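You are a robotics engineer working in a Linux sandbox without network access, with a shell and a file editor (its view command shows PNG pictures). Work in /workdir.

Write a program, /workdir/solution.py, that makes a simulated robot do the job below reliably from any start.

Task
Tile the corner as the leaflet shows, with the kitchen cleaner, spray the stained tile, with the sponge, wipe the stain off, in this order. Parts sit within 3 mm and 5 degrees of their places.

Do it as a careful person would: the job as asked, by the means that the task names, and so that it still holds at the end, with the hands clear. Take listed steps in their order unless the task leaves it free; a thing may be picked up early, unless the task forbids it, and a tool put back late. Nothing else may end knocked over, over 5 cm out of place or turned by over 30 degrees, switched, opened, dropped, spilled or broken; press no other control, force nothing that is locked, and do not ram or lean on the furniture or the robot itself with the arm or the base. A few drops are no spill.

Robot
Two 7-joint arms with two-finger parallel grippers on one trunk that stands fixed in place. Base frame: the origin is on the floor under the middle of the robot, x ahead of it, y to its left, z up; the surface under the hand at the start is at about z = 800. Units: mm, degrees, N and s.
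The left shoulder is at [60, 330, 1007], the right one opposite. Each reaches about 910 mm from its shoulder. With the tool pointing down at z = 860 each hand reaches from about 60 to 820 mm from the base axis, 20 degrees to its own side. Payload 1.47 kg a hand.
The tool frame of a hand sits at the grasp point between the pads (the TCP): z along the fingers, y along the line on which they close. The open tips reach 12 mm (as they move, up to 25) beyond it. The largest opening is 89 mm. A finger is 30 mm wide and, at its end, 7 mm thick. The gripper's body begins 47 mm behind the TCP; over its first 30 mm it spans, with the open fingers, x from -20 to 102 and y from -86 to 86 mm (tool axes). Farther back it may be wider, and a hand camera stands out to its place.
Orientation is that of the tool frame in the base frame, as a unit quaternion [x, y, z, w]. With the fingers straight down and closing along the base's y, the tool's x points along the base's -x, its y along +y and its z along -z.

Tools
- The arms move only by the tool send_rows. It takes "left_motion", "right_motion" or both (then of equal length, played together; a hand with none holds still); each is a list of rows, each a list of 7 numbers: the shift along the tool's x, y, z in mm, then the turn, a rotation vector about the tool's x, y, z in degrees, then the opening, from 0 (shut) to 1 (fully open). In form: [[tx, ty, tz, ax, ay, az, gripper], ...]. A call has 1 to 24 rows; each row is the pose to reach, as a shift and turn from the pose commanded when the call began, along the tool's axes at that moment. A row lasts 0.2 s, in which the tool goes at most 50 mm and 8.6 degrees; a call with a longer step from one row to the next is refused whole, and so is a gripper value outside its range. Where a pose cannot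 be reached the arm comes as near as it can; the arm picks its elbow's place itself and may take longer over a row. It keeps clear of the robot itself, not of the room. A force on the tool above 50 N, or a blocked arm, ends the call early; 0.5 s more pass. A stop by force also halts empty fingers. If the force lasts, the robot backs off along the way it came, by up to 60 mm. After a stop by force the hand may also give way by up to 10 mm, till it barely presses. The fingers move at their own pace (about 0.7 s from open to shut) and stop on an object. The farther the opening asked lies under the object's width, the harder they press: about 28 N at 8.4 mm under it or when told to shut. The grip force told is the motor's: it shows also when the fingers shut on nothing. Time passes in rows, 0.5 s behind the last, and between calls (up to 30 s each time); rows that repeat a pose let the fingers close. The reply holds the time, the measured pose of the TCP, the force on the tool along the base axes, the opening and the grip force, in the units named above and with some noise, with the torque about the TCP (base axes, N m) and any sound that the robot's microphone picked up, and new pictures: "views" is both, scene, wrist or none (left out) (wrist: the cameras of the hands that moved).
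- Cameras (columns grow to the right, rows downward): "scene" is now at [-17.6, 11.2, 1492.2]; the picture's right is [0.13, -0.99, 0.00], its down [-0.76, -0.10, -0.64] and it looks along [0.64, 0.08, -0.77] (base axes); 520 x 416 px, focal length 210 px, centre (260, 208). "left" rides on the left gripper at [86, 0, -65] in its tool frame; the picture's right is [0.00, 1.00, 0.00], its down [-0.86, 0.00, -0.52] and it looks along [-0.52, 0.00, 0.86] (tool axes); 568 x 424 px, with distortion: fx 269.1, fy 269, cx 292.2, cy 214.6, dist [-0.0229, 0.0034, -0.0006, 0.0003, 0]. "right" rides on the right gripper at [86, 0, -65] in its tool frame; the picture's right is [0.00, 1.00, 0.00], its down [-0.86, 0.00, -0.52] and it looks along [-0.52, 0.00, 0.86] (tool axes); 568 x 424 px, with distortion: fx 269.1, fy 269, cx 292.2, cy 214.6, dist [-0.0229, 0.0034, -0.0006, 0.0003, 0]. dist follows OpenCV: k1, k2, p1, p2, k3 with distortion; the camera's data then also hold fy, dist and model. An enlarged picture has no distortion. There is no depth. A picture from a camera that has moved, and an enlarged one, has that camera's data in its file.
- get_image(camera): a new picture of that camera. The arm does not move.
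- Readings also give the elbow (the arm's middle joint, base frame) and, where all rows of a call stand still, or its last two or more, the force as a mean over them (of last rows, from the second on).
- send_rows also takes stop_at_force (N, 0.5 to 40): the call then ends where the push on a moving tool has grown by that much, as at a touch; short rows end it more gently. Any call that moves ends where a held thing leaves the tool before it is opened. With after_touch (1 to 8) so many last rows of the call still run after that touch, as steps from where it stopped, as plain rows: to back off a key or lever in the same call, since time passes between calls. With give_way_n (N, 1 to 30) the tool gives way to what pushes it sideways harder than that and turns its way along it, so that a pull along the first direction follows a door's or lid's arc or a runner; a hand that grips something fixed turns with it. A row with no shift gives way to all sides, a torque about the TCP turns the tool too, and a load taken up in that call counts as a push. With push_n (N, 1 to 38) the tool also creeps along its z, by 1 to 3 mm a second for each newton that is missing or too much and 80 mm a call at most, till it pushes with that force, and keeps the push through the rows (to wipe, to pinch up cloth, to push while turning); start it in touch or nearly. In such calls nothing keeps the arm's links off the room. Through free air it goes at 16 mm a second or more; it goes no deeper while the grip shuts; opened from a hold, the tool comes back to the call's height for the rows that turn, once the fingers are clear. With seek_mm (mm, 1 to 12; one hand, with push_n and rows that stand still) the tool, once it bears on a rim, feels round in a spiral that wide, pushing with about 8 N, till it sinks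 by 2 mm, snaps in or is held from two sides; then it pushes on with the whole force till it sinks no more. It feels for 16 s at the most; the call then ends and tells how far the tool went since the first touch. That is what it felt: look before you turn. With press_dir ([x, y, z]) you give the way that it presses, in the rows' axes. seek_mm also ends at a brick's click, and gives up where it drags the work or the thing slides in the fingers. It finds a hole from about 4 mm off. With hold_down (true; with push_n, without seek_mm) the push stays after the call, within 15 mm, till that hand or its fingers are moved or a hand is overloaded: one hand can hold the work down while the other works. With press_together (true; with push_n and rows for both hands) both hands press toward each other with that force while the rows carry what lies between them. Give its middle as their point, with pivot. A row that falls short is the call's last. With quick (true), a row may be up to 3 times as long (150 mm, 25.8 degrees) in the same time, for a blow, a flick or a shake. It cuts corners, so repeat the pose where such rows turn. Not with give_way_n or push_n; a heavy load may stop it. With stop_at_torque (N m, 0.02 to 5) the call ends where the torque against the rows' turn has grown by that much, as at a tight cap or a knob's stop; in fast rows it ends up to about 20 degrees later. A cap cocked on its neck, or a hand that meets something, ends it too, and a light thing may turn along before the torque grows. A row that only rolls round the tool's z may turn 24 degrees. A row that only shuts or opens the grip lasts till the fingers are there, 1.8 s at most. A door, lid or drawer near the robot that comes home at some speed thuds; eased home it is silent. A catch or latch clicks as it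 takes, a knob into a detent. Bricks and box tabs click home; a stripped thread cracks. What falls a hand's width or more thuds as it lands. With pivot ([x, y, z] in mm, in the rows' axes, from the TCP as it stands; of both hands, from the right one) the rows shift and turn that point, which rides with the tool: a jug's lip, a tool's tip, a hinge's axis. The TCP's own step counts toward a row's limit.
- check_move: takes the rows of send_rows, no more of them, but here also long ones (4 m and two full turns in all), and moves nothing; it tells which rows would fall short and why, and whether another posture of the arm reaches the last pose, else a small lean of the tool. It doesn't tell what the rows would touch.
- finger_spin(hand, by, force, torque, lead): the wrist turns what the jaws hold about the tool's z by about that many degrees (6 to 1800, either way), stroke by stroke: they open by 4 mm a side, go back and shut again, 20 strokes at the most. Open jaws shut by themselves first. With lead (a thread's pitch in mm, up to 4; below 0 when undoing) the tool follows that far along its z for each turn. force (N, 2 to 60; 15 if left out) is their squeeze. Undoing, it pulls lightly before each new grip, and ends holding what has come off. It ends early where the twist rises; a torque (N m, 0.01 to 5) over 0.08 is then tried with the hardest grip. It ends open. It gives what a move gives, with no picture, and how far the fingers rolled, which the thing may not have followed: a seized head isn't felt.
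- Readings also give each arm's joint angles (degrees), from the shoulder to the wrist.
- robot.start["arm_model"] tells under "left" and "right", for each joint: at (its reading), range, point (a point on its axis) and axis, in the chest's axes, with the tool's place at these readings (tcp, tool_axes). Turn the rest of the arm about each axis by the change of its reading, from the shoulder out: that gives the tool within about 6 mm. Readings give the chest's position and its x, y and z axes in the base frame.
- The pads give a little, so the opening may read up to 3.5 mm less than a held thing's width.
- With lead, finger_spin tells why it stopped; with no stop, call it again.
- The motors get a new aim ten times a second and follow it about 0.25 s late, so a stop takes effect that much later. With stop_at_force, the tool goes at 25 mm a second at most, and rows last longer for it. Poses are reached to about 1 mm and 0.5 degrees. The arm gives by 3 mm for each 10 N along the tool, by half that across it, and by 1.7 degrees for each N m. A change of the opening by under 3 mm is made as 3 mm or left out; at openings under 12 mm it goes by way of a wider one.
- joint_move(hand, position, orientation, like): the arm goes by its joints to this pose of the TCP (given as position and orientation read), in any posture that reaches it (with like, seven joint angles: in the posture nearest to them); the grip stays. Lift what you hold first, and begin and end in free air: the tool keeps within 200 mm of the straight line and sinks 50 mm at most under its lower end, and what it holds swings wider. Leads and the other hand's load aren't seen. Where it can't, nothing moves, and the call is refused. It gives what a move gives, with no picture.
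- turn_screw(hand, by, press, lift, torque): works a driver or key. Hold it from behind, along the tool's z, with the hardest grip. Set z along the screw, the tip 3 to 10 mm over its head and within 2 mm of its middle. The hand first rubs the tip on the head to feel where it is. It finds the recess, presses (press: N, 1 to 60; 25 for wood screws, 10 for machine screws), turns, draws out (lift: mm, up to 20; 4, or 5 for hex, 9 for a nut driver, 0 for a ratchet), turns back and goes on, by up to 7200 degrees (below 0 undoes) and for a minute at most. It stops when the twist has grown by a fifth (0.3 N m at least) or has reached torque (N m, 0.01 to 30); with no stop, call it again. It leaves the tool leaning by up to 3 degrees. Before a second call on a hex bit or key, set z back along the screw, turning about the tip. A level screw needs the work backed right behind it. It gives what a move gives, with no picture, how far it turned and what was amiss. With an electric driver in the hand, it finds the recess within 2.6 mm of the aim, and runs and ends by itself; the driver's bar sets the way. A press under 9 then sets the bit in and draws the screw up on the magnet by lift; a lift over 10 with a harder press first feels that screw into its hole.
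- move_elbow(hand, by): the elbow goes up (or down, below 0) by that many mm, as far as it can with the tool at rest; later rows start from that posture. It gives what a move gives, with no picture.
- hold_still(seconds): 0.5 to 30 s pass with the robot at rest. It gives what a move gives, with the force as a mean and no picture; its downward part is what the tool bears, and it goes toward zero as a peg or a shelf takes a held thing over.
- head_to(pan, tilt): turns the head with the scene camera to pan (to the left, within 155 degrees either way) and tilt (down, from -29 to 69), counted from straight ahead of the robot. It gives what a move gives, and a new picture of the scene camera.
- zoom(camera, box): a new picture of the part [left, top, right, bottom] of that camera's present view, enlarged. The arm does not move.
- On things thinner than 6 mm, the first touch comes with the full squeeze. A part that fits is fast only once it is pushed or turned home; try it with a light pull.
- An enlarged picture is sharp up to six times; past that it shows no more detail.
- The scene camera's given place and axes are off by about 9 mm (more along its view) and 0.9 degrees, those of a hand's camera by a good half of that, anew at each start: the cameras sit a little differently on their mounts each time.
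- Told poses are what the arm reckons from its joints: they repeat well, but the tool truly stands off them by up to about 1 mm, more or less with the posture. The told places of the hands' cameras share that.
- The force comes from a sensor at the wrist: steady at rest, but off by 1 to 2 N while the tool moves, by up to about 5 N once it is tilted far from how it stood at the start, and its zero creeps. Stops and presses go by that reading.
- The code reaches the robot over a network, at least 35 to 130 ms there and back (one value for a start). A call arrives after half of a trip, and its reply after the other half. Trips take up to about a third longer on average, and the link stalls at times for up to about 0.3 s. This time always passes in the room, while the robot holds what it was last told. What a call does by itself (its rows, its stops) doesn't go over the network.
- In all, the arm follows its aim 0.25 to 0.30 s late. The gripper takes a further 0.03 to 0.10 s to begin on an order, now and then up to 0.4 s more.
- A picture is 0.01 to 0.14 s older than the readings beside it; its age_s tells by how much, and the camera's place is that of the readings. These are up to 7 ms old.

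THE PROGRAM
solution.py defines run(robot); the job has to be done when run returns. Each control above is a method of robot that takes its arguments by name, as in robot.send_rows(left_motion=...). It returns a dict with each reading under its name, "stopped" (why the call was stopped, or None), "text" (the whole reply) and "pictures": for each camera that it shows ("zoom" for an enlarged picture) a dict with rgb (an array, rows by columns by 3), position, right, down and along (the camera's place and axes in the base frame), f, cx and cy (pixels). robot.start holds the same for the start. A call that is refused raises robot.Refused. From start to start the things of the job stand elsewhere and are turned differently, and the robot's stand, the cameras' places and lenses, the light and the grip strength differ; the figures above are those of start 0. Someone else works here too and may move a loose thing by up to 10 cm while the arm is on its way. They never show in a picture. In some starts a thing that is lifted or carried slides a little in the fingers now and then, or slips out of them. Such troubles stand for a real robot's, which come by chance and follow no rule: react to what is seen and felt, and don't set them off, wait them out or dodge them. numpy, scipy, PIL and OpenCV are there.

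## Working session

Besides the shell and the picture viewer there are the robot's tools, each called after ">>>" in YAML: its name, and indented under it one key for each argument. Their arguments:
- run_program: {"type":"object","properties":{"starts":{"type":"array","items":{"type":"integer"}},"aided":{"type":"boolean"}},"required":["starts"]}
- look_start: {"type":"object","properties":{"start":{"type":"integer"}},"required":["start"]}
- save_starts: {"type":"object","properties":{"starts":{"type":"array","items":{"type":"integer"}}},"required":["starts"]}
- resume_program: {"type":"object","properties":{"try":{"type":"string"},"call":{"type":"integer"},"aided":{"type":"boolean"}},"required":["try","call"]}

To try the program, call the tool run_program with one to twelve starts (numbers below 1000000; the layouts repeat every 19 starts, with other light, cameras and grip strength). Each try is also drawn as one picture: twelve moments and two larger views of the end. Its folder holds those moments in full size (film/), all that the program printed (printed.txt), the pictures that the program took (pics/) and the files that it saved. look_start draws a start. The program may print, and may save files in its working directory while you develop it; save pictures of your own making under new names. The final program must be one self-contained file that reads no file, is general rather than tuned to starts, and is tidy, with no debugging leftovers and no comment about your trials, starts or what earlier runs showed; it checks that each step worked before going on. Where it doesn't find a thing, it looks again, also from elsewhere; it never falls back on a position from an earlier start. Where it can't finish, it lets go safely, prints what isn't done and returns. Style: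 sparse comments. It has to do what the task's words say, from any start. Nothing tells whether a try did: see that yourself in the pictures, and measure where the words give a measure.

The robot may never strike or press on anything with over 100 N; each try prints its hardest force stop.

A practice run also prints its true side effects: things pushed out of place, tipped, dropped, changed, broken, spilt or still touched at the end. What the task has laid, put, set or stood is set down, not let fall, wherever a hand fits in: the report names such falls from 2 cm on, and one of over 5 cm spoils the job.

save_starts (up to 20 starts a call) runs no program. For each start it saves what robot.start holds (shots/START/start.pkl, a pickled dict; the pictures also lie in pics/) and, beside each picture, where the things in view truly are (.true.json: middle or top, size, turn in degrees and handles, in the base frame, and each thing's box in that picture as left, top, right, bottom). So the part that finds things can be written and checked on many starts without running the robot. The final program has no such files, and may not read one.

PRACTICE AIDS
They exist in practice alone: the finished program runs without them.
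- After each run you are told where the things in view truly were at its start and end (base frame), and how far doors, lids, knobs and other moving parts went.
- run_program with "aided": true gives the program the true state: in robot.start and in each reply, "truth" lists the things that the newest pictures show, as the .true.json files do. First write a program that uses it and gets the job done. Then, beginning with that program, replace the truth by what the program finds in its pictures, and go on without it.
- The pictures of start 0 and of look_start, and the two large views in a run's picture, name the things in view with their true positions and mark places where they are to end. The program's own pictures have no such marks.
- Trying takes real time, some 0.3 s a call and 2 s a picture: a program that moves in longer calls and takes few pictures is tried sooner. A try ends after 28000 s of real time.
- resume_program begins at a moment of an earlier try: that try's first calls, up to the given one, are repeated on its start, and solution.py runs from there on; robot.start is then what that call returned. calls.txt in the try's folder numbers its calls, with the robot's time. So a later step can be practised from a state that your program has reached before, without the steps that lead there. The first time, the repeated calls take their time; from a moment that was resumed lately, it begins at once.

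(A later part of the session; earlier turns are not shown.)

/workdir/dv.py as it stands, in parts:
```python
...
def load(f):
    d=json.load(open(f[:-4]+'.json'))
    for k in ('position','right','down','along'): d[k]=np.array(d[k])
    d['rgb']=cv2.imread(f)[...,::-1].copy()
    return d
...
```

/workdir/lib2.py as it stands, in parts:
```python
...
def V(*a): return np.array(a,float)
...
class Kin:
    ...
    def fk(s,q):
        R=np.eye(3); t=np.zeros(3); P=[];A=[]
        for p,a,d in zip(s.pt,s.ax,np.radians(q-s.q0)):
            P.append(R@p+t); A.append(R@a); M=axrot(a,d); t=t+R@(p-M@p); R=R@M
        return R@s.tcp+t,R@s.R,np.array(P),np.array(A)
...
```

View /workdir/runs/016_start12/film.png

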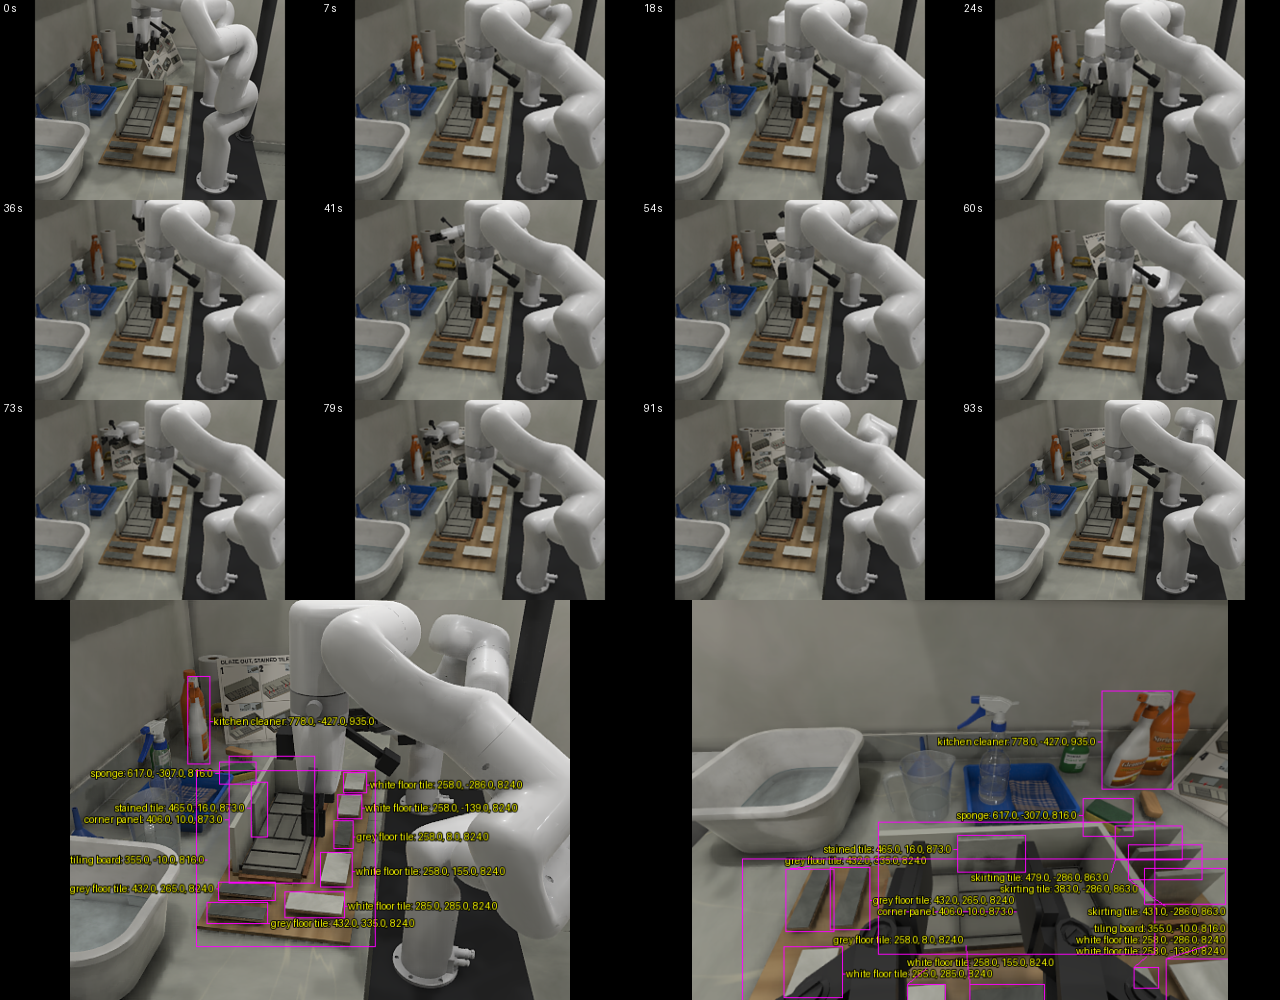

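View /workdir/runs/016_start10/film.png

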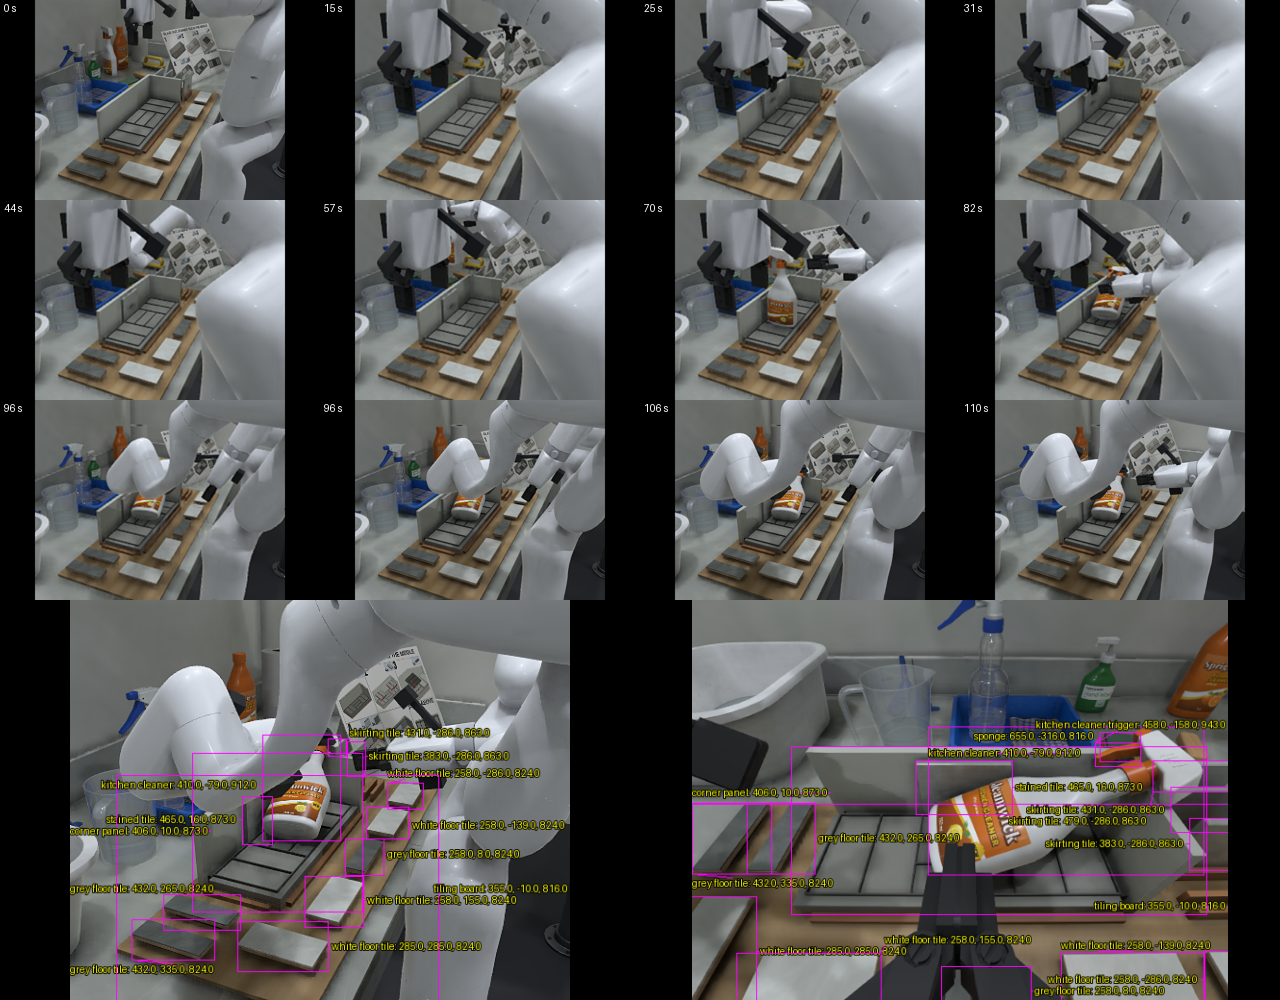

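```bash
cd /workdir && ls && cat lib2.py && cat ex.py
```

```text
c10.npy
dv.py
ex.py
ex_skirt.py
geo.py
geo2.py
kin.py
lib0.py
lib1.py
lib2.py
mont.py
pics
runs
shots
solution.py
start0
t.py
v
import numpy as np, cv2, pickle
from scipy.spatial.transform import Rotation as Rot
np.set_printoptions(precision=1,suppress=True,linewidth=160)
DOWN = np.diag([-1.0, 1.0, -1.0])
X,Y,Z=np.eye(3)
def V(*a): return np.array(a,float)
def rot(axis, deg):
    a=np.array(axis,float); return Rot.from_rotvec(a/np.linalg.norm(a)*np.radians(deg)).as_matrix()
def side(head,pitch):
    return rot(Z,head)@rot(Y,pitch)@np.array([[0,0,1],[0,-1,0],[1,0,0.]])
CAM_P = np.array([86.,0,-65])
CAM_R = np.array([[0,1,0],[-0.857,0,-0.515],[-0.515,0,0.857]]).T
def cam_pose(eye, target, downhint):
    z=np.array(target,float)-eye; z/=np.linalg.norm(z)
    y=np.array(downhint,float); y-=z*(y@z); y/=np.linalg.norm(y)
    R=Rot.from_matrix(np.column_stack([np.cross(y,z),y,z])@CAM_R.T).as_matrix()
    return np.array(eye)-R@CAM_P, R
def tip(w): return np.sqrt(55**2-(35.465-(88.9-w)/2)**2)-30.2
def axrot(a,t):
    K=np.array([[0,-a[2],a[1]],[a[2],0,-a[0]],[-a[1],a[0],0]])
    return np.eye(3)+np.sin(t)*K+(1-np.cos(t))*K@K
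class Kin:
    def __init__(s,start,side):
        m=start['arm_model'][side]; C=np.array(start['chest axes']).T; o=np.array(start['chest position'])
        s.q0=np.array(m['at']); s.lim=np.array(m['range']); s.pt=np.array(m['point'])@C.T+o
        s.ax=np.array(m['axis'])@C.T; s.ax/=np.linalg.norm(s.ax,axis=1)[:,None]
        s.tcp=C@m['tcp']+o; s.R=Rot.from_matrix(C@np.array(m['tool_axes']).T).as_matrix()
    def fk(s,q):
        R=np.eye(3); t=np.zeros(3); P=[];A=[]
        for p,a,d in zip(s.pt,s.ax,np.radians(q-s.q0)):
            P.append(R@p+t); A.append(R@a); M=axrot(a,d); t=t+R@(p-M@p); R=R@M
        return R@s.tcp+t,R@s.R,np.array(P),np.array(A)
    def ik(s,p,R,q,it=60):
        q=np.array(q,float)
        for _ in range(it):
            t,Q,P,A=s.fk(q)
            e=np.r_[p-t,200*Rot.from_matrix(R@Q.T).as_rotvec()]
            if np.linalg.norm(e)<.3: return q
            J=np.hstack([np.cross(A,t-P),200*A]).T
            d=np.degrees(J.T@np.linalg.solve(J@J.T+100*np.eye(6),e))
            q=np.clip(q+d*min(1,20/abs(d).max()),s.lim[:,0]+4,s.lim[:,1]-4)
        return None
class Arm:
    def __init__(s, robot, side):
        s.r=robot; s.side=side; s.take(robot.start); s.g=s.w; s.sync()
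        s.k=Kin(robot.start,side) if 'arm_model' in robot.start else None
    def sync(s): s.ap,s.aR=s.p.copy(),s.R.copy()
    def take(s, rep):
        s.rep=rep
        s.p=np.array(rep[s.side+'_position']); s.R=Rot.from_quat(rep[s.side+'_orientation']).as_matrix()
        s.w=rep[s.side+'_width']; s.f=np.array(rep[s.side+'_ft_force']); s.q=np.array(rep[s.side+'_joint angles']); s.m=np.array(rep[s.side+'_moment'])
        return rep
    def rows(s, way, step=40, astep=7):
        rows=[]; p,R=s.ap,s.aR
        for q,Q,g in way:
            q=np.array(q,float)
            rv=Rot.from_matrix(R.T@Q).as_rotvec()
            n=max(1,int(np.ceil(max(np.linalg.norm(q-p)/step,np.degrees(np.linalg.norm(rv))/astep))))
            for i in range(1,n+1):
                rows.append((p+(q-p)*i/n, R@Rot.from_rotvec(rv*i/n).as_matrix(), g))
            p,R=q,Q
        return rows
    def rel(s, rows):
        return [[*map(float,s.aR.T@(p-s.ap)),*map(float,Rot.from_matrix(s.aR.T@R).as_rotvec(degrees=True)),float(np.clip(g/89,0,1))] for p,R,g in rows]
    def path(s, way, step=40, astep=7, views='none', **kw):
        rows=s.rows(way,step,astep)
        while rows:
            part,rows=rows[:24],rows[24:]
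            rep=s.r.send_rows(**{s.side+'_motion':s.rel(part)},views=views if not rows else 'none',**kw)
            s.take(rep); s.ap,s.aR,s.g=part[-1]
            off=np.linalg.norm(s.p-s.ap), np.degrees(Rot.from_matrix(s.R.T@s.aR).magnitude())
            if rep['stopped'] or 'push_n' in kw: s.sync()
            elif off[0]>4 or off[1]>2: print('SHORT',s.side,s.p,s.ap,np.round(off,1)); s.sync()
            if rep['stopped']:
                if 'as much as was asked' not in rep['stopped']: print('STOP',s.side,rep['stopped'])
                break
        return rep
    def go(s,p,R=None,g=None,**kw):
        return s.path([(p,s.aR if R is None else R,s.g if g is None else g)],**kw)
    def settle(s,p,R,tol=.45,n=3,**kw):
        s.go(p,R,**kw)
        for i in range(n):
            if np.linalg.norm(s.p-p)<tol: break
            s.ap=s.ap+.6*(s.p-s.ap); s.aR=s.aR@Rot.from_rotvec(.6*Rot.from_matrix(s.aR.T@s.R).as_rotvec()).as_matrix()
            s.path([(p-R[:,2]*2,R,s.g),(p,R,s.g)])
    def grip(s,g):
        s.g=g; return s.take(s.r.send_rows(**{s.side+'_motion':[[0,0,0,0,0,0,float(np.clip(g/89,0,1))]]},views='none'))
    def touch(s,d,f=3,step=1.5):
        d=np.array(d,float); rep=s.go(s.ap+d,step=max(step,np.linalg.norm(d)/23.9),stop_at_force=f); return bool(rep['stopped'])
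    def jump(s,p,R,seed):
        q=s.k.ik(p,R,seed)
        s.take(s.r.joint_move(hand=s.side,position=list(map(float,p)),orientation=list(map(float,Rot.from_matrix(R).as_quat())),like=list(map(float,q)))); s.sync()
    def say(s,t=''): print(t,s.side,s.p,'w',s.w,'f',s.f,'m',s.m.round(2).tolist(),'q',s.q.round().astype(int).tolist(),s.rep['clock'])
def tr(robot,cam,name,near,tag=''):
    rep=robot.get_image(camera=cam)
    ts=truth(rep,name)
    if ts:
        t=min(ts,key=lambda t:np.linalg.norm(np.array(t['centre'])-near)); print('   TRUTH',tag,t['centre'],t.get('yaw'),t.get('tilt'),t.get('foot_top_z'))
def truth(rep,name):
    return [t for t in rep['truth'] if t['name']==name]
def extra(rep):
    return [l for l in rep['text'].split('\n') if not l.startswith(('left','right','chest','clock','head'))]
def postures(k,poses,n=40,seed=0):
    rng=np.random.default_rng(seed); out=[]
    for i in range(n):
        q=rng.uniform([-60,-60,-60,40,-150,-80,-150],[90,60,60,160,150,120,150])
        if k.pt[0,1]>0: q[0]*=1
        Q=[]
        for p,R in poses:
            q=k.ik(p,R,q)
            if q is None: break
            Q.append(q)
        else:
            Q=np.array(Q); m=np.minimum(Q-k.lim[:,0],k.lim[:,1]-Q).min()
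            el=min(k.fk(q)[2][3][2] for q in Q)
            out.append((min(m,30)+min(el-1100,150)/5-np.abs(np.diff(Q,axis=0)).sum()/20-abs(Q[:,2]).max()/10,m,el,Q))
    out.sort(key=lambda o:-o[0]); return out
def pick(A,c,e):
    Q=rot(Z,-90)@DOWN; p=V(c[0],c[1],916-e+tip(9))
    A.go([*A.p[:2],1020]); A.go([*p[:2],1020],Q,25); A.settle(p,Q,step=25)
    A.grip(0); A.say('grip'); h=V(0,0,A.p[2]-811)
    A.go(A.ap+Z*30,step=10); A.go([*p[:2],1090],step=20); A.say('lift')
    return h
def stand(A,h,c,n,u,th,name,lean=6,psi=3,deep=8):
    Q0=rot(Z,th)@DOWN
    def pose(K,psi):
        M=rot(np.cross(Z,n),lean)@rot(np.cross(Z,u),psi)
        b=K-M@(u*56.5-n*4.5)
        return b-M@Q0@h, M@Q0
    K=c+u*57
    p,Q=pose(K-u*1.5+n*6+Z*20,psi)
    A.go([*(p+n*10)[:2],1090],Q0,step=20,astep=5); A.go(p+n*10+Z*40,Q,step=20,astep=2); A.go(p,Q,step=15); A.say('hover'); A.r.get_image(camera=A.side)
    A.go(*pose(K-u*1.5+n*3+Z*6,psi),step=5)
    print(A.touch(-n*6,2,.6), (A.p-pose(K-u*1.5+Z*6,psi)[0])@n)
    K=K+n*((A.p-pose(K-u*1.5+Z*6,psi)[0])@n+.2)
    rep=A.go(*pose(K-u*1.5-Z*3,psi),step=1,stop_at_force=4); A.say('in %s'%bool(rep['stopped']))
    rep=A.go(*pose(K+u*.8-Z*3,psi),step=1); A.say('side')
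    rep=A.go(*pose(K+u*.3-Z*3,0),step=1,astep=.6,stop_at_force=4); A.say('level %s'%bool(rep['stopped']))
    rep=A.go(*pose(K+n*.3-Z*deep,0),step=1,stop_at_force=3); A.say('deep %s'%bool(rep['stopped']))
    tr(A.r,A.side,name,c)
    A.grip(14); A.say('open'); tr(A.r,A.side,name,c)
    A.go(A.ap+Z*40,step=10); tr(A.r,A.side,name,c)
def wrap(a): return (a+180)%360-180
def bottle(robot,cam='right'):
    rep=robot.get_image(camera=cam); t=truth(rep,'kitchen cleaner')
    if not t: t=truth(robot.get_image(camera='scene'),'kitchen cleaner')
    t=t[0]; az=wrap(t['yaw']+180); c=np.array(t['centre'])-2.7*(rot(Z,az)@X); c[2]=t['foot_top_z'][0]
    print('  BOTTLE',c,az,t['tilt']); return c,az
PITCH=8
def take_neck(A,c,h):
    Q=side(h,PITCH); p=c+Z*209-Q[:,2]*14
    A.path([(p-Q[:,2]*110+Z*15,Q,40),(p-Q[:,2]*60,Q,40)],step=30); A.settle(p-Q[:,2]*35,Q); A.go(p,Q,step=5,stop_at_force=2); A.say('at'); A.r.get_image(camera=A.side)
    A.grip(0); A.say('grip'); return p-c
def put_neck(A,c,h):
    Q=side(h,PITCH); p=c+Z*209-Q[:,2]*14
    A.go(p+Z*6,Q,step=10); A.touch(-Z*12,5); A.say('down'); A.grip(42); A.go(A.ap-Q[:,2]*60,step=12); A.go(A.ap-Q[:,2]*50+Z*15)
def run(robot):
    R=Arm(robot,'right'); L=Arm(robot,'left')
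    L.go([250,480,1150],DOWN)
    P=truth(robot.start,'corner panel')[0]['centre']; x0,y0=P[0]-5.8,P[1]+5.7
    h=pick(R,(P[0]-71,P[1]-296),12); stand(R,h,V(x0+69.2,y0,840),-X,Y,-90,'stained tile')
    R.go(V(450,-250,1200),rot(Z,-45)@DOWN)
    R.jump(V(600,-350,1150),side(0,20),[0,30,0,90,0,-30,0]); R.say('jump')
    c0,az=bottle(robot)
    a0=np.degrees(np.arctan2(c0[1]+330,c0[0]-60))
    hs=a0+np.arange(-30,31,1.); al=wrap(az-hs); cost=np.where(abs(al)>130,(180-abs(al))*5,abs(al)*.5)+abs(hs-a0)*.3+100*(abs(al)>90)*(abs(al)<168)
    h1=hs[cost.argmin()]; al=wrap(az-h1); print('h1',h1,al)
    take_neck(R,c0,h1); R.go(R.ap+Z*30,step=8); R.say('lift')
    S=V(x0-6,np.clip(60,y0-60,y0+110),840)
    h2=np.clip(wrap(-al),-10,115) if abs(al)<130 else 115
    R.path([(V(c0[0]-100,c0[1],1180),side(h1,PITCH),0),(S+V(0,0,340),side(h2,PITCH),0)],step=20,astep=4); R.say('over')
    put_neck(R,S,h2); c,H=bottle(robot)
    if abs(H)>15:
        h3=np.clip(H+30,10,100); take_neck(R,c,h3); R.go(R.ap+Z*8,step=4)
        Q=side(h3-H,PITCH); R.go(S+Z*217-Q[:,2]*14,Q,astep=4); put_neck(R,S,h3-H); c,H=bottle(robot)
    Q=side(H,15); p=c+rot(Z,H)@V(-14,0,104)
    R.go(R.ap+Z*60-R.R[:,2]*40); R.say('clear')
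    R.jump(p-Q[:,2]*130+Z*60,Q,[50,0,25,130,-95,70,135]); R.say('jump')
    R.go(p-Q[:,2]*100,Q,89); R.go(p,Q,step=15); R.grip(0); R.say('body'); robot.get_image(camera='right')
    R.go(p+Z*30,step=8); R.take(robot.hold_still(seconds=1)); R.say('lift')
    B=rot(Y,50); N=V(x0+60,y0,875)-B[:,0]*190; O=N-B@V(58,0,259)
    R.go(V(p[0]-120,y0,1010),Q,step=15); R.go(O+B@V(-14,0,104),B@side(0,15),step=15,astep=4); R.say('aim'); bottle(robot)
    QL=B@side(-90,20); T=O+B@V(15,0,214)
    L.jump(T-QL[:,2]*140+Z*60,QL,[0,-10,0,130,60,100,-80]); L.say('jump')
    L.go(T-QL[:,2]*100,QL,80); L.r.get_image(camera='left'); L.go(T-QL[:,2]*10,QL,step=10); L.say('trigger'); L.r.get_image(camera='left')
    robot.get_image(camera='scene')
    for i in range(3):
        rep=L.grip(0); L.say('squeeze'); print(extra(rep),rep['left_finger_force']); robot.get_image(camera='right'); rep=robot.get_image(camera='left'); print([t for t in rep['truth'] if 'clean' in t['name'] or 'stain' in t['name']])
        rep=L.grip(72); print(extra(rep))
    L.go(T-QL[:,2]*140,QL); robot.get_image(camera='scene')
    e,Q=cam_pose(V(x0-120,y0+60,1000),V(x0+60,y0,875),-Z)
    R.go(V(p[0]-120,y0,1010),side(H,15),step=15,astep=4); robot.get_image(camera='scene')
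```

```bash
cd /workdir && ls runs runs/016_start10 runs/016_start10/film && cat runs/016_start10/printed.txt | tail -60 && cat runs/016_start10/calls.txt | tail -50
```

```text
runs:
002_start1
003_start10
004_start10
005_start10
006_start10
007_start13
008_start10
009_start10
010_start10
011_start10
012_start10
012_start11
012_start12
013_start11
014_start11
015_start10
015_start11
016_start10
016_start12

runs/016_start10:
calls.txt
film
film.png
pics
printed.txt
solution.py

runs/016_start10/film:
00_0s.png
01_15s.png
02_25s.png
03_31s.png
04_44s.png
05_57s.png
06_70s.png
07_82s.png
08_96s.png
09_96s.png
10_106s.png
11_110s.png
grip right [ 334.8 -285.9  928.3] w 8.7 f [ 0.1 -0.4  0. ] m [0.04, 0.01, 0.0] q [40, -42, -29, 155, -21, 65, -62] 11.4
lift right [ 334.6 -285.8 1090.1] w 8.7 f [ 0.2  0.  -2.7] m [0.0, 0.03, 0.0] q [43, -43, -21, 130, -14, 91, -63] 14.7
hover right [446.4  20.9 979. ] w 8.7 f [ 0.2 -0.3 -2.5] m [0.05, 0.04, 0.01] q [52, 8, -8, 106, -6, 64, -43] 21.2
True -0.8288224724194606
in False right [452.9  20.8 956.5] w 9.1 f [-0.1 -0.1 -2.8] m [0.02, 0.08, 0.02] q [52, 10, -8, 108, -6, 60, -43] 27.6
side right [452.5  24.1 955.6] w 8.7 f [-1.  -0.4 -2.3] m [0.02, 0.19, 0.06] q [52, 10, -8, 107, -6, 61, -42] 28.9
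level False right [453.3  16.8 953.1] w 9.1 f [-1.4  0.6 -2.7] m [0.05, 0.19, 0.02] q [51, 8, -8, 111, -4, 57, -45] 31.0
deep True right [453.1  16.3 951.4] w 9.1 f [-0.3 -0.1 -2.4] m [0.02, 0.06, 0.03] q [51, 8, -8, 111, -4, 56, -45] 32.8
   TRUTH  [460.0, 16.0, 887.0] -90.0 6 [834.0, 940.0]
open right [452.7  16.5 951.8] w 13.3 f [-1.6  0.4  1. ] m [0.01, 0.01, 0.01] q [51, 8, -8, 111, -4, 56, -45] 34.1
   TRUTH  [465.0, 16.0, 873.0] -90.0 0 [821.0, 926.0]
   TRUTH  [465.0, 16.0, 873.0] -90.0 0 [821.0, 926.0]
jump right [ 599.8 -350.1 1149.8] w 13.7 f [0.2 0.1 0.1] m [-0.03, 0.01, 0.08] q [3, -18, -9, 143, -16, -16, 11] 41.4
  BOTTLE [ 838.6 -430.7  800. ] -29.0 0
h1 -28.3684127717175 -0.6315872282825126
at right [ 826.4 -424.  1010.7] w 39.5 f [ 0.1 -0.1  0.1] m [-0.03, 0.0, 0.1] q [-9, 55, 28, 76, 46, -55, -52] 49.4
grip right [ 826.4 -424.1 1010.8] w 32.7 f [0.2 0.  0.2] m [-0.04, 0.0, 0.07] q [-10, 55, 28, 76, 46, -55, -53] 50.4
lift right [ 826.9 -423.7 1040.2] w 32.7 f [ 0.  -0.1 -7.6] m [0.02, 0.07, 0.13] q [-9, 52, 28, 76, 50, -53, -56] 51.9
over right [ 393.2   58.1 1179.8] w 32.7 f [ 0.7 -0.1 -7.5] m [-0.05, 0.15, 0.08] q [39, 20, 48, 105, 82, -88, -63] 60.8
down right [ 378.9   59.  1050.9] w 32.7 f [-0.2 -0.2 -4.1] m [0.02, 0.04, 0.14] q [57, 27, 28, 118, 80, -88, -38] 66.0
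  BOTTLE [393.3  59.  840. ] 0.0 0
clear right [ 231.1   56.2 1147.2] w 42.6 f [ 0.4 -0.4  0. ] m [-0.04, 0.0, 0.15] q [93, 16, 9, 111, 101, -95, -52] 70.6
jump right [ 253.7   59.3 1037.2] w 42.6 f [ 0.1  0.  -0.1] m [-0.04, -0.02, 0.09] q [56, -9, 37, 136, -72, 80, 128] 76.0
body right [379.1  58.  944.3] w 0.0 f [ 0.2 -0.1  0.2] m [-0.03, 0.03, 0.11] q [46, 8, 29, 136, -94, 72, 140] 80.8
lift right [378.5  57.8 974.1] w 0.0 f [ 0.1 -0.1  0. ] m [-0.03, -0.01, 0.11] q [46, 3, 29, 136, -92, 70, 136] 83.9
aim right [173.2  15.2 976.5] w 0.0 f [0.  0.  0.2] m [-0.01, 0.01, 0.02] q [68, -24, 16, 142, -21, 60, 93] 89.4
  BOTTLE [407.3 -79.3 833. ] 6.0 69
jump left [ 312.8  146.5 1115.6] w 88.9 f [0.2 0.1 0.3] m [0.04, 0.01, -0.02] q [-4, -26, -7, 142, 64, 105, -71] 92.2
trigger left [ 278.6   25.  1026.4] w 80.2 f [0.4 0.2 0.3] m [0.05, 0.02, -0.05] q [7, -25, 9, 156, 83, 84, -78] 95.6
squeeze left [ 278.7   25.2 1026.5] w 0.0 f [0.4 0.2 0.3] m [0.04, 0.02, -0.05] q [7, -25, 9, 156, 83, 84, -78] 97.3
[] 23.2
[{'name': 'stained tile', 'centre': [465.0, 16.0, 873.0], 'size': [113.0, 9.0, 105.0], 'yaw': -90.0, 'tilt': 0, 'foot_top_z': [821.0, 926.0]}, {'name': 'kitchen cleaner', 'centre': [410.0, -79.0, 912.0], 'size': [111.0, 58.0, 270.0], 'yaw': -174.0, 'tilt': 69, 'foot_top_z': [833.0, 992.0]}]
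[]
squeeze left [ 278.7   25.2 1026.6] w 0.0 f [0.4 0.1 0.3] m [0.05, 0.02, -0.06] q [7, -25, 9, 156, 83, 84, -78] 100.2
[] 20.5
[{'name': 'stained tile', 'centre': [465.0, 16.0, 873.0], 'size': [113.0, 9.0, 105.0], 'yaw': -90.0, 'tilt': 0, 'foot_top_z': [821.0, 926.0]}, {'name': 'kitchen cleaner', 'centre': [410.0, -79.0, 912.0], 'size': [111.0, 58.0, 270.0], 'yaw': -174.0, 'tilt': 69, 'foot_top_z': [833.0, 992.0]}]
[]
squeeze left [ 278.7   25.2 1026.6] w 0.0 f [0.5 0.  0.3] m [0.06, 0.02, -0.07] q [7, -25, 9, 156, 83, 84, -78] 103.4
[] 21.1
[{'name': 'stained tile', 'centre': [465.0, 16.0, 873.0], 'size': [113.0, 9.0, 105.0], 'yaw': -90.0, 'tilt': 0, 'foot_top_z': [821.0, 926.0]}, {'name': 'kitchen cleaner', 'centre': [410.0, -79.0, 912.0], 'size': [111.0, 58.0, 270.0], 'yaw': -174.0, 'tilt': 69, 'foot_top_z': [833.0, 992.0]}]
[]
27 43.7 s send_rows
28 44.5 s send_rows
29 45.4 s send_rows
30 46.4 s send_rows
31 47.4 s send_rows
32 49.4 s send_rows
33 49.4 s get_image
34 50.4 s send_rows
35 51.9 s send_rows
36 57.2 s send_rows
37 60.8 s send_rows
38 64.0 s send_rows
39 66.0 s send_rows
40 67.0 s send_rows
41 68.6 s send_rows
42 69.5 s send_rows
43 69.6 s get_image
44 70.6 s send_rows
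45 76.0 s joint_move
46 77.5 s send_rows
47 79.4 s send_rows
48 80.8 s send_rows
49 80.9 s get_image
50 82.3 s send_rows
51 83.9 s hold_still
52 86.2 s send_rows
53 89.4 s send_rows
54 89.5 s get_image
55 92.2 s joint_move
56 93.1 s send_rows
57 93.2 s get_image
58 95.6 s send_rows
59 95.6 s get_image
60 95.7 s get_image
61 97.3 s send_rows
62 97.4 s get_image
63 97.4 s get_image
64 98.8 s send_rows
65 100.2 s send_rows
66 100.2 s get_image
67 100.3 s get_image
68 101.7 s send_rows
69 103.4 s send_rows
70 103.5 s get_image
71 103.5 s get_image
72 104.9 s send_rows
73 106.3 s send_rows
74 106.3 s get_image
75 109.5 s send_rows
76 109.6 s get_image
```

View /workdir/runs/016_start10/film.png

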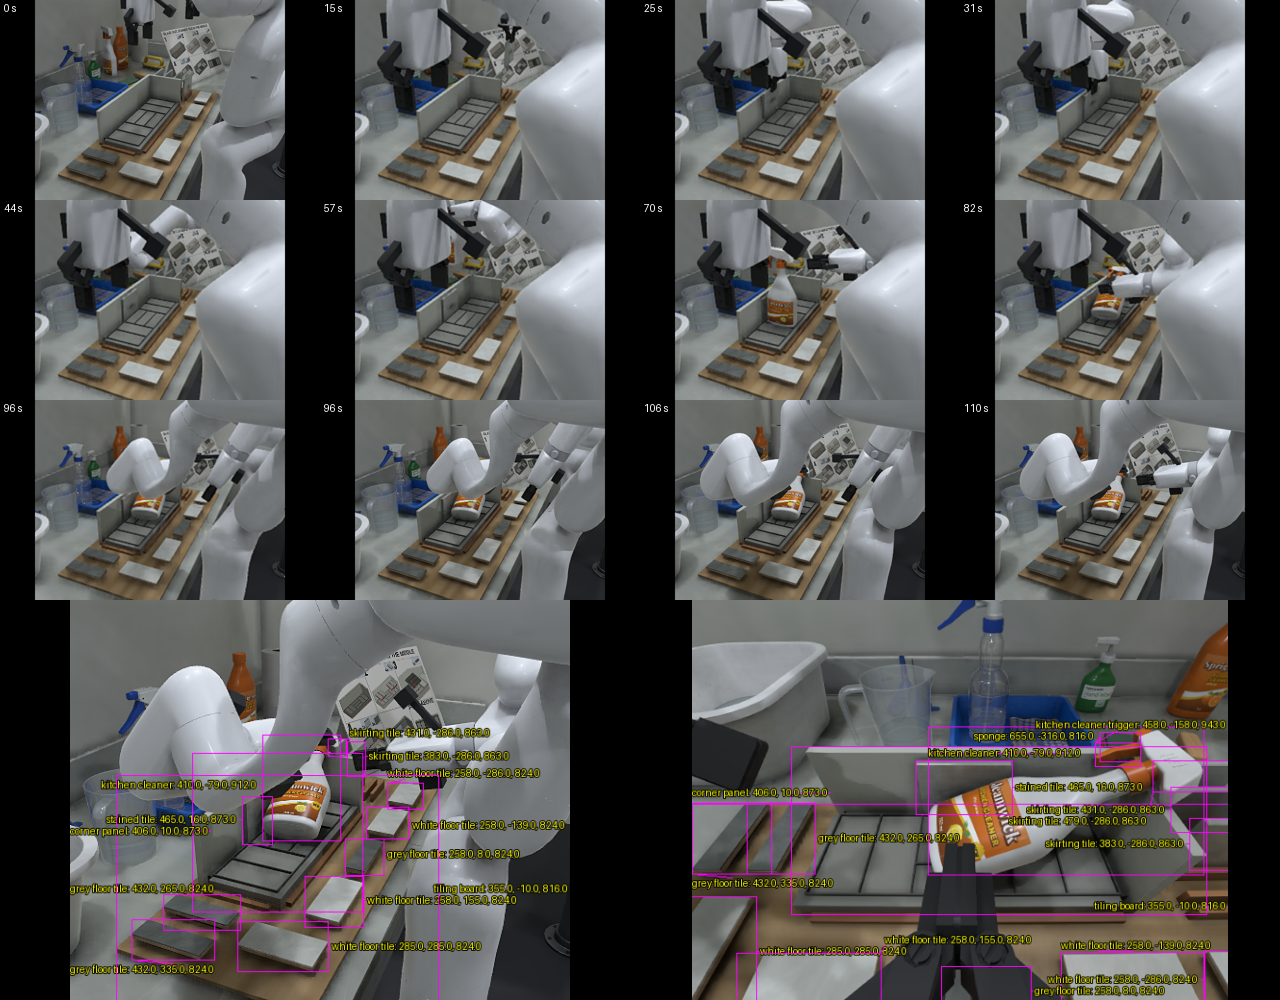

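View /workdir/start0/pics/000_scene.png

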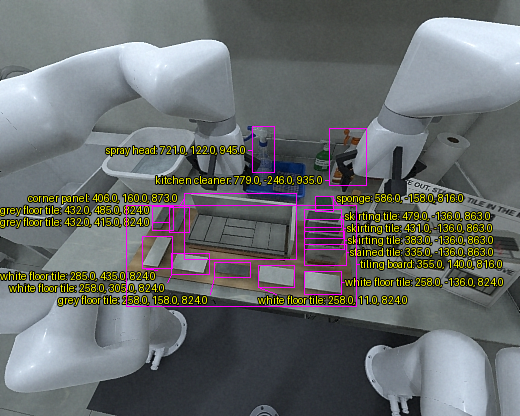

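```bash
cd /workdir && ls runs/016_start10/pics | grep png && cat mont.py && python mont.py a.png 2 1 0 $(ls runs/016_start10/pics/*.png | sed -n '9,12p')
```

```text
000_left.png
000_right.png
000_scene.png
015_right.png
024_right.png
026_right.png
028_right.png
032_right.png
041_right.png
054_right.png
061_right.png
068_right.png
071_left.png
074_left.png
075_scene.png
077_right.png
078_left.png
081_right.png
082_left.png
086_right.png
087_left.png
090_scene.png
092_scene.png
import sys,cv2,numpy as np,glob
# usage: mont.py out cols scale flip files...
out,cols,sc,flip=sys.argv[1],int(sys.argv[2]),float(sys.argv[3]),int(sys.argv[4])
ims=[]
for f in sys.argv[5:]:
    im=cv2.imread(f)
    if flip and 'scene' not in f and 'film' not in f: im=im[::-1,::-1].copy()
    g=min(2.0,max(1,200/np.percentile(im,97)))
    im=np.clip(im*g,0,255).astype('uint8')
    c=np.zeros((430,570,3),'uint8'); s=min(570/im.shape[1],430/im.shape[0],1)
    if s<1: im=cv2.resize(im,None,fx=s,fy=s,interpolation=cv2.INTER_AREA)
    c[:im.shape[0],:im.shape[1]]=im[:430,:570]
    c=cv2.resize(c,None,fx=sc,fy=sc,interpolation=cv2.INTER_CUBIC if sc>1 else cv2.INTER_AREA)
    cv2.putText(c,f.split('/')[-1][:-4],(4,14),0,0.5,(0,255,255),1)
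    ims.append(c)
while len(ims)%cols: ims.append(ims[0]*0)
cv2.imwrite(out,np.vstack([np.hstack(ims[i:i+cols]) for i in range(0,len(ims),cols)]))
```

```bash
cd /workdir && python mont.py v/a.png 2 1 0 runs/016_start10/pics/041_right.png runs/016_start10/pics/054_right.png runs/016_start10/pics/061_right.png runs/016_start10/film/07_82s.png; rm -f a.png
```

```text
(no output)
```

View /workdir/v/a.png

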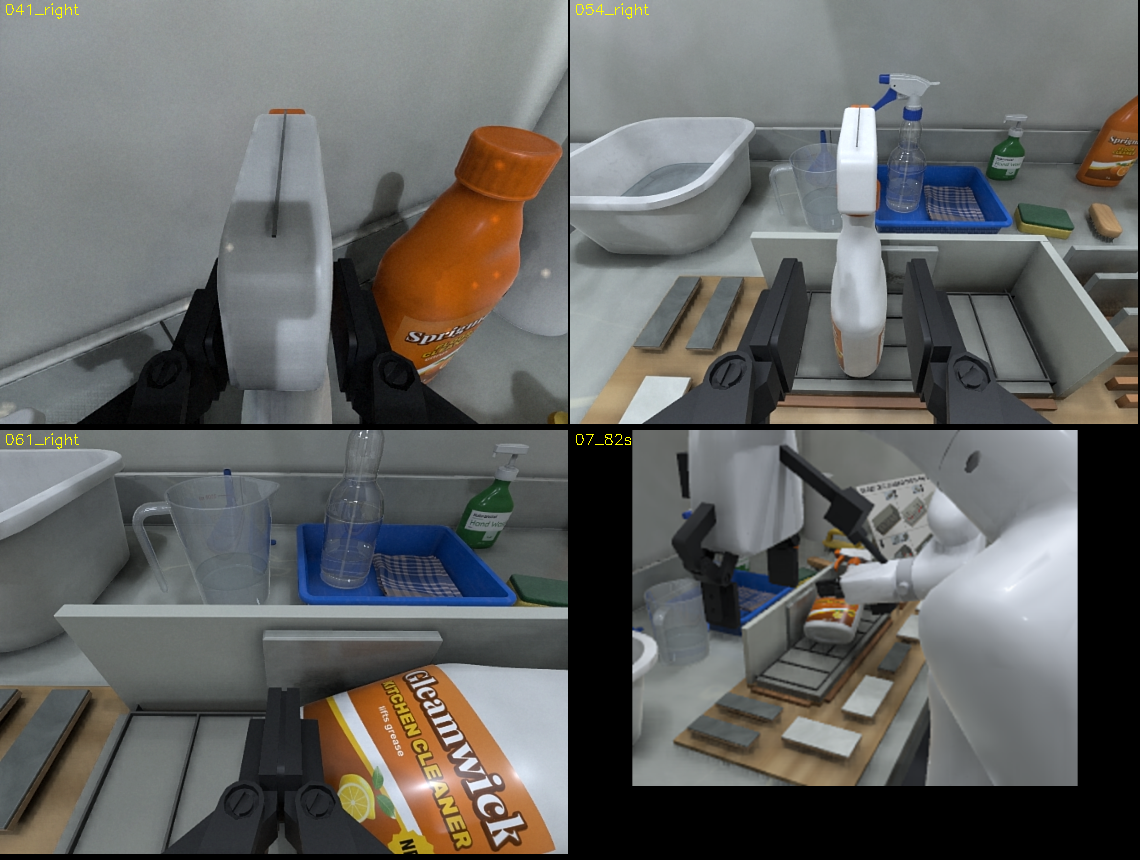

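```bash
cd /workdir && cat > t.py <<'E'
import pickle,json,glob
from lib2 import *
s=pickle.load(open('shots/10/start.pkl','rb'))
k=Kin(s,'right'); print(k.lim.tolist()); print(Kin(s,'left').lim.tolist())
a=V(93,16,9,111,101,-95,-52); b=V(56,-9,37,136,-72,80,128)
for t in np.linspace(0,1,11):
    p,R,P,A=k.fk(a+(b-a)*t); print(round(t,1),p,R[:,2].round(2).tolist())
print(k.pt, k.ax.round(2), k.tcp)
names=set()
for n in range(19):
    T={}
    for f in glob.glob(f'shots/{n}/pics/*.true.json'):
        j=json.load(open(f))
        for t in (j if isinstance(j,list) else j['things']): T[t['name']]=t; names.add(t['name'])
print(names)
E
python t.py; cat dv.py
```

```text
[[-175.0, 175.0], [-116.0, 118.0], [-175.0, 175.0], [-3.0, 181.0], [-175.0, 175.0], [-95.0, 178.0], [-175.0, 175.0]]
[[-175.0, 175.0], [-116.0, 118.0], [-175.0, 175.0], [-3.0, 181.0], [-175.0, 175.0], [-95.0, 178.0], [-175.0, 175.0]]
0.0 [ 226.1   57.5 1142.9] [0.99, 0.02, -0.14]
0.1 [ 236.7  150.9 1160.2] [0.91, 0.41, -0.09]
0.2 [ 203.6  236.5 1178.1] [0.67, 0.74, -0.06]
0.3 [ 137.9  296.6 1179.1] [0.36, 0.92, -0.11]
0.4 [  62.8  320.9 1151.7] [0.08, 0.96, -0.26]
0.5 [   5.8  308.6 1096.4] [-0.09, 0.87, -0.49]
0.6 [ -10.4  267.5 1027.2] [-0.08, 0.68, -0.73]
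0.7 [ 22.8 210.4 967.8] [0.12, 0.46, -0.88]
0.8 [ 96.3 150.6 942.7] [0.44, 0.25, -0.86]
0.9 [185.4  98.3 967.4] [0.76, 0.1, -0.64]
1.0 [ 258.6   57.7 1041.6] [0.97, -0.01, -0.26]
[[  59.9 -329.9 1007.1]
 [  59.9 -329.9 1007.1]
 [ -18.1 -530.8 1205.6]
 [  18.9 -512.9 1238.2]
 [ 277.  -361.  1421.4]
 [ 277.  -361.  1421.4]
 [ 338.1 -315.5 1324.5]] [[ 0.   0.   1. ]
 [-0.9  0.4  0. ]
 [-0.3 -0.7  0.7]
 [-0.7  0.6  0.4]
 [ 0.8  0.6  0.3]
 [-0.6  0.8 -0. ]
 [ 0.   0.  -1. ]] [ 338.4 -315.4 1174.8]
{'grey floor tile', 'stained tile', 'tiling leaflet', 'tiling board', 'sponge', 'kitchen cleaner', 'blue trigger', 'measuring jug', 'spray head', 'white floor tile', 'skirting tile', 'corner panel', 'blue nozzle'}
import json,cv2,numpy as np
def load(f):
    d=json.load(open(f[:-4]+'.json'))
    for k in ('position','right','down','along'): d[k]=np.array(d[k])
    d['rgb']=cv2.imread(f)[...,::-1].copy()
    return d
def proj(p,X):
    X=np.asarray(X,float)-p['position']
    z=X@p['along']; x=X@p['right']/z; y=X@p['down']/z
    if 'dist' in p:
        k1,k2,p1,p2,k3=p['dist']; r=x*x+y*y; k=1+r*(k1+r*(k2+r*k3))
        x,y=x*k+2*p1*x*y+p2*(r+2*x*x), y*k+p1*(r+2*y*y)+2*p2*x*y
    return np.stack([p['f']*x+p['cx'],p.get('fy',p['f'])*y+p['cy']],-1)
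def ray(p,uv):
    uv=np.asarray(uv,float).reshape(-1,2)
    K=np.array([[p['f'],0,p['cx']],[0,p.get('fy',p['f']),p['cy']],[0,0,1]])
    n=cv2.undistortPoints(uv[:,None],K,np.array(p.get('dist',[0]*5),float))[:,0]
    d=n[:,:1]*p['right']+n[:,1:]*p['down']+p['along']
    return d/np.linalg.norm(d,axis=1)[:,None]
def hit(p,uv,val,ax=2):
    d=ray(p,uv); return p['position']+d*((val-p['position'][ax])/d[:,ax])[:,None]
def tri(obs):
    A=np.zeros((3,3));b=np.zeros(3)
    for p,uv in obs:
        d=ray(p,uv)[0]; M=np.eye(3)-np.outer(d,d); A+=M; b+=M@p['position']
    X=np.linalg.solve(A,b)
    return X,[np.round(proj(p,X)-uv,1) for p,uv in obs]
```

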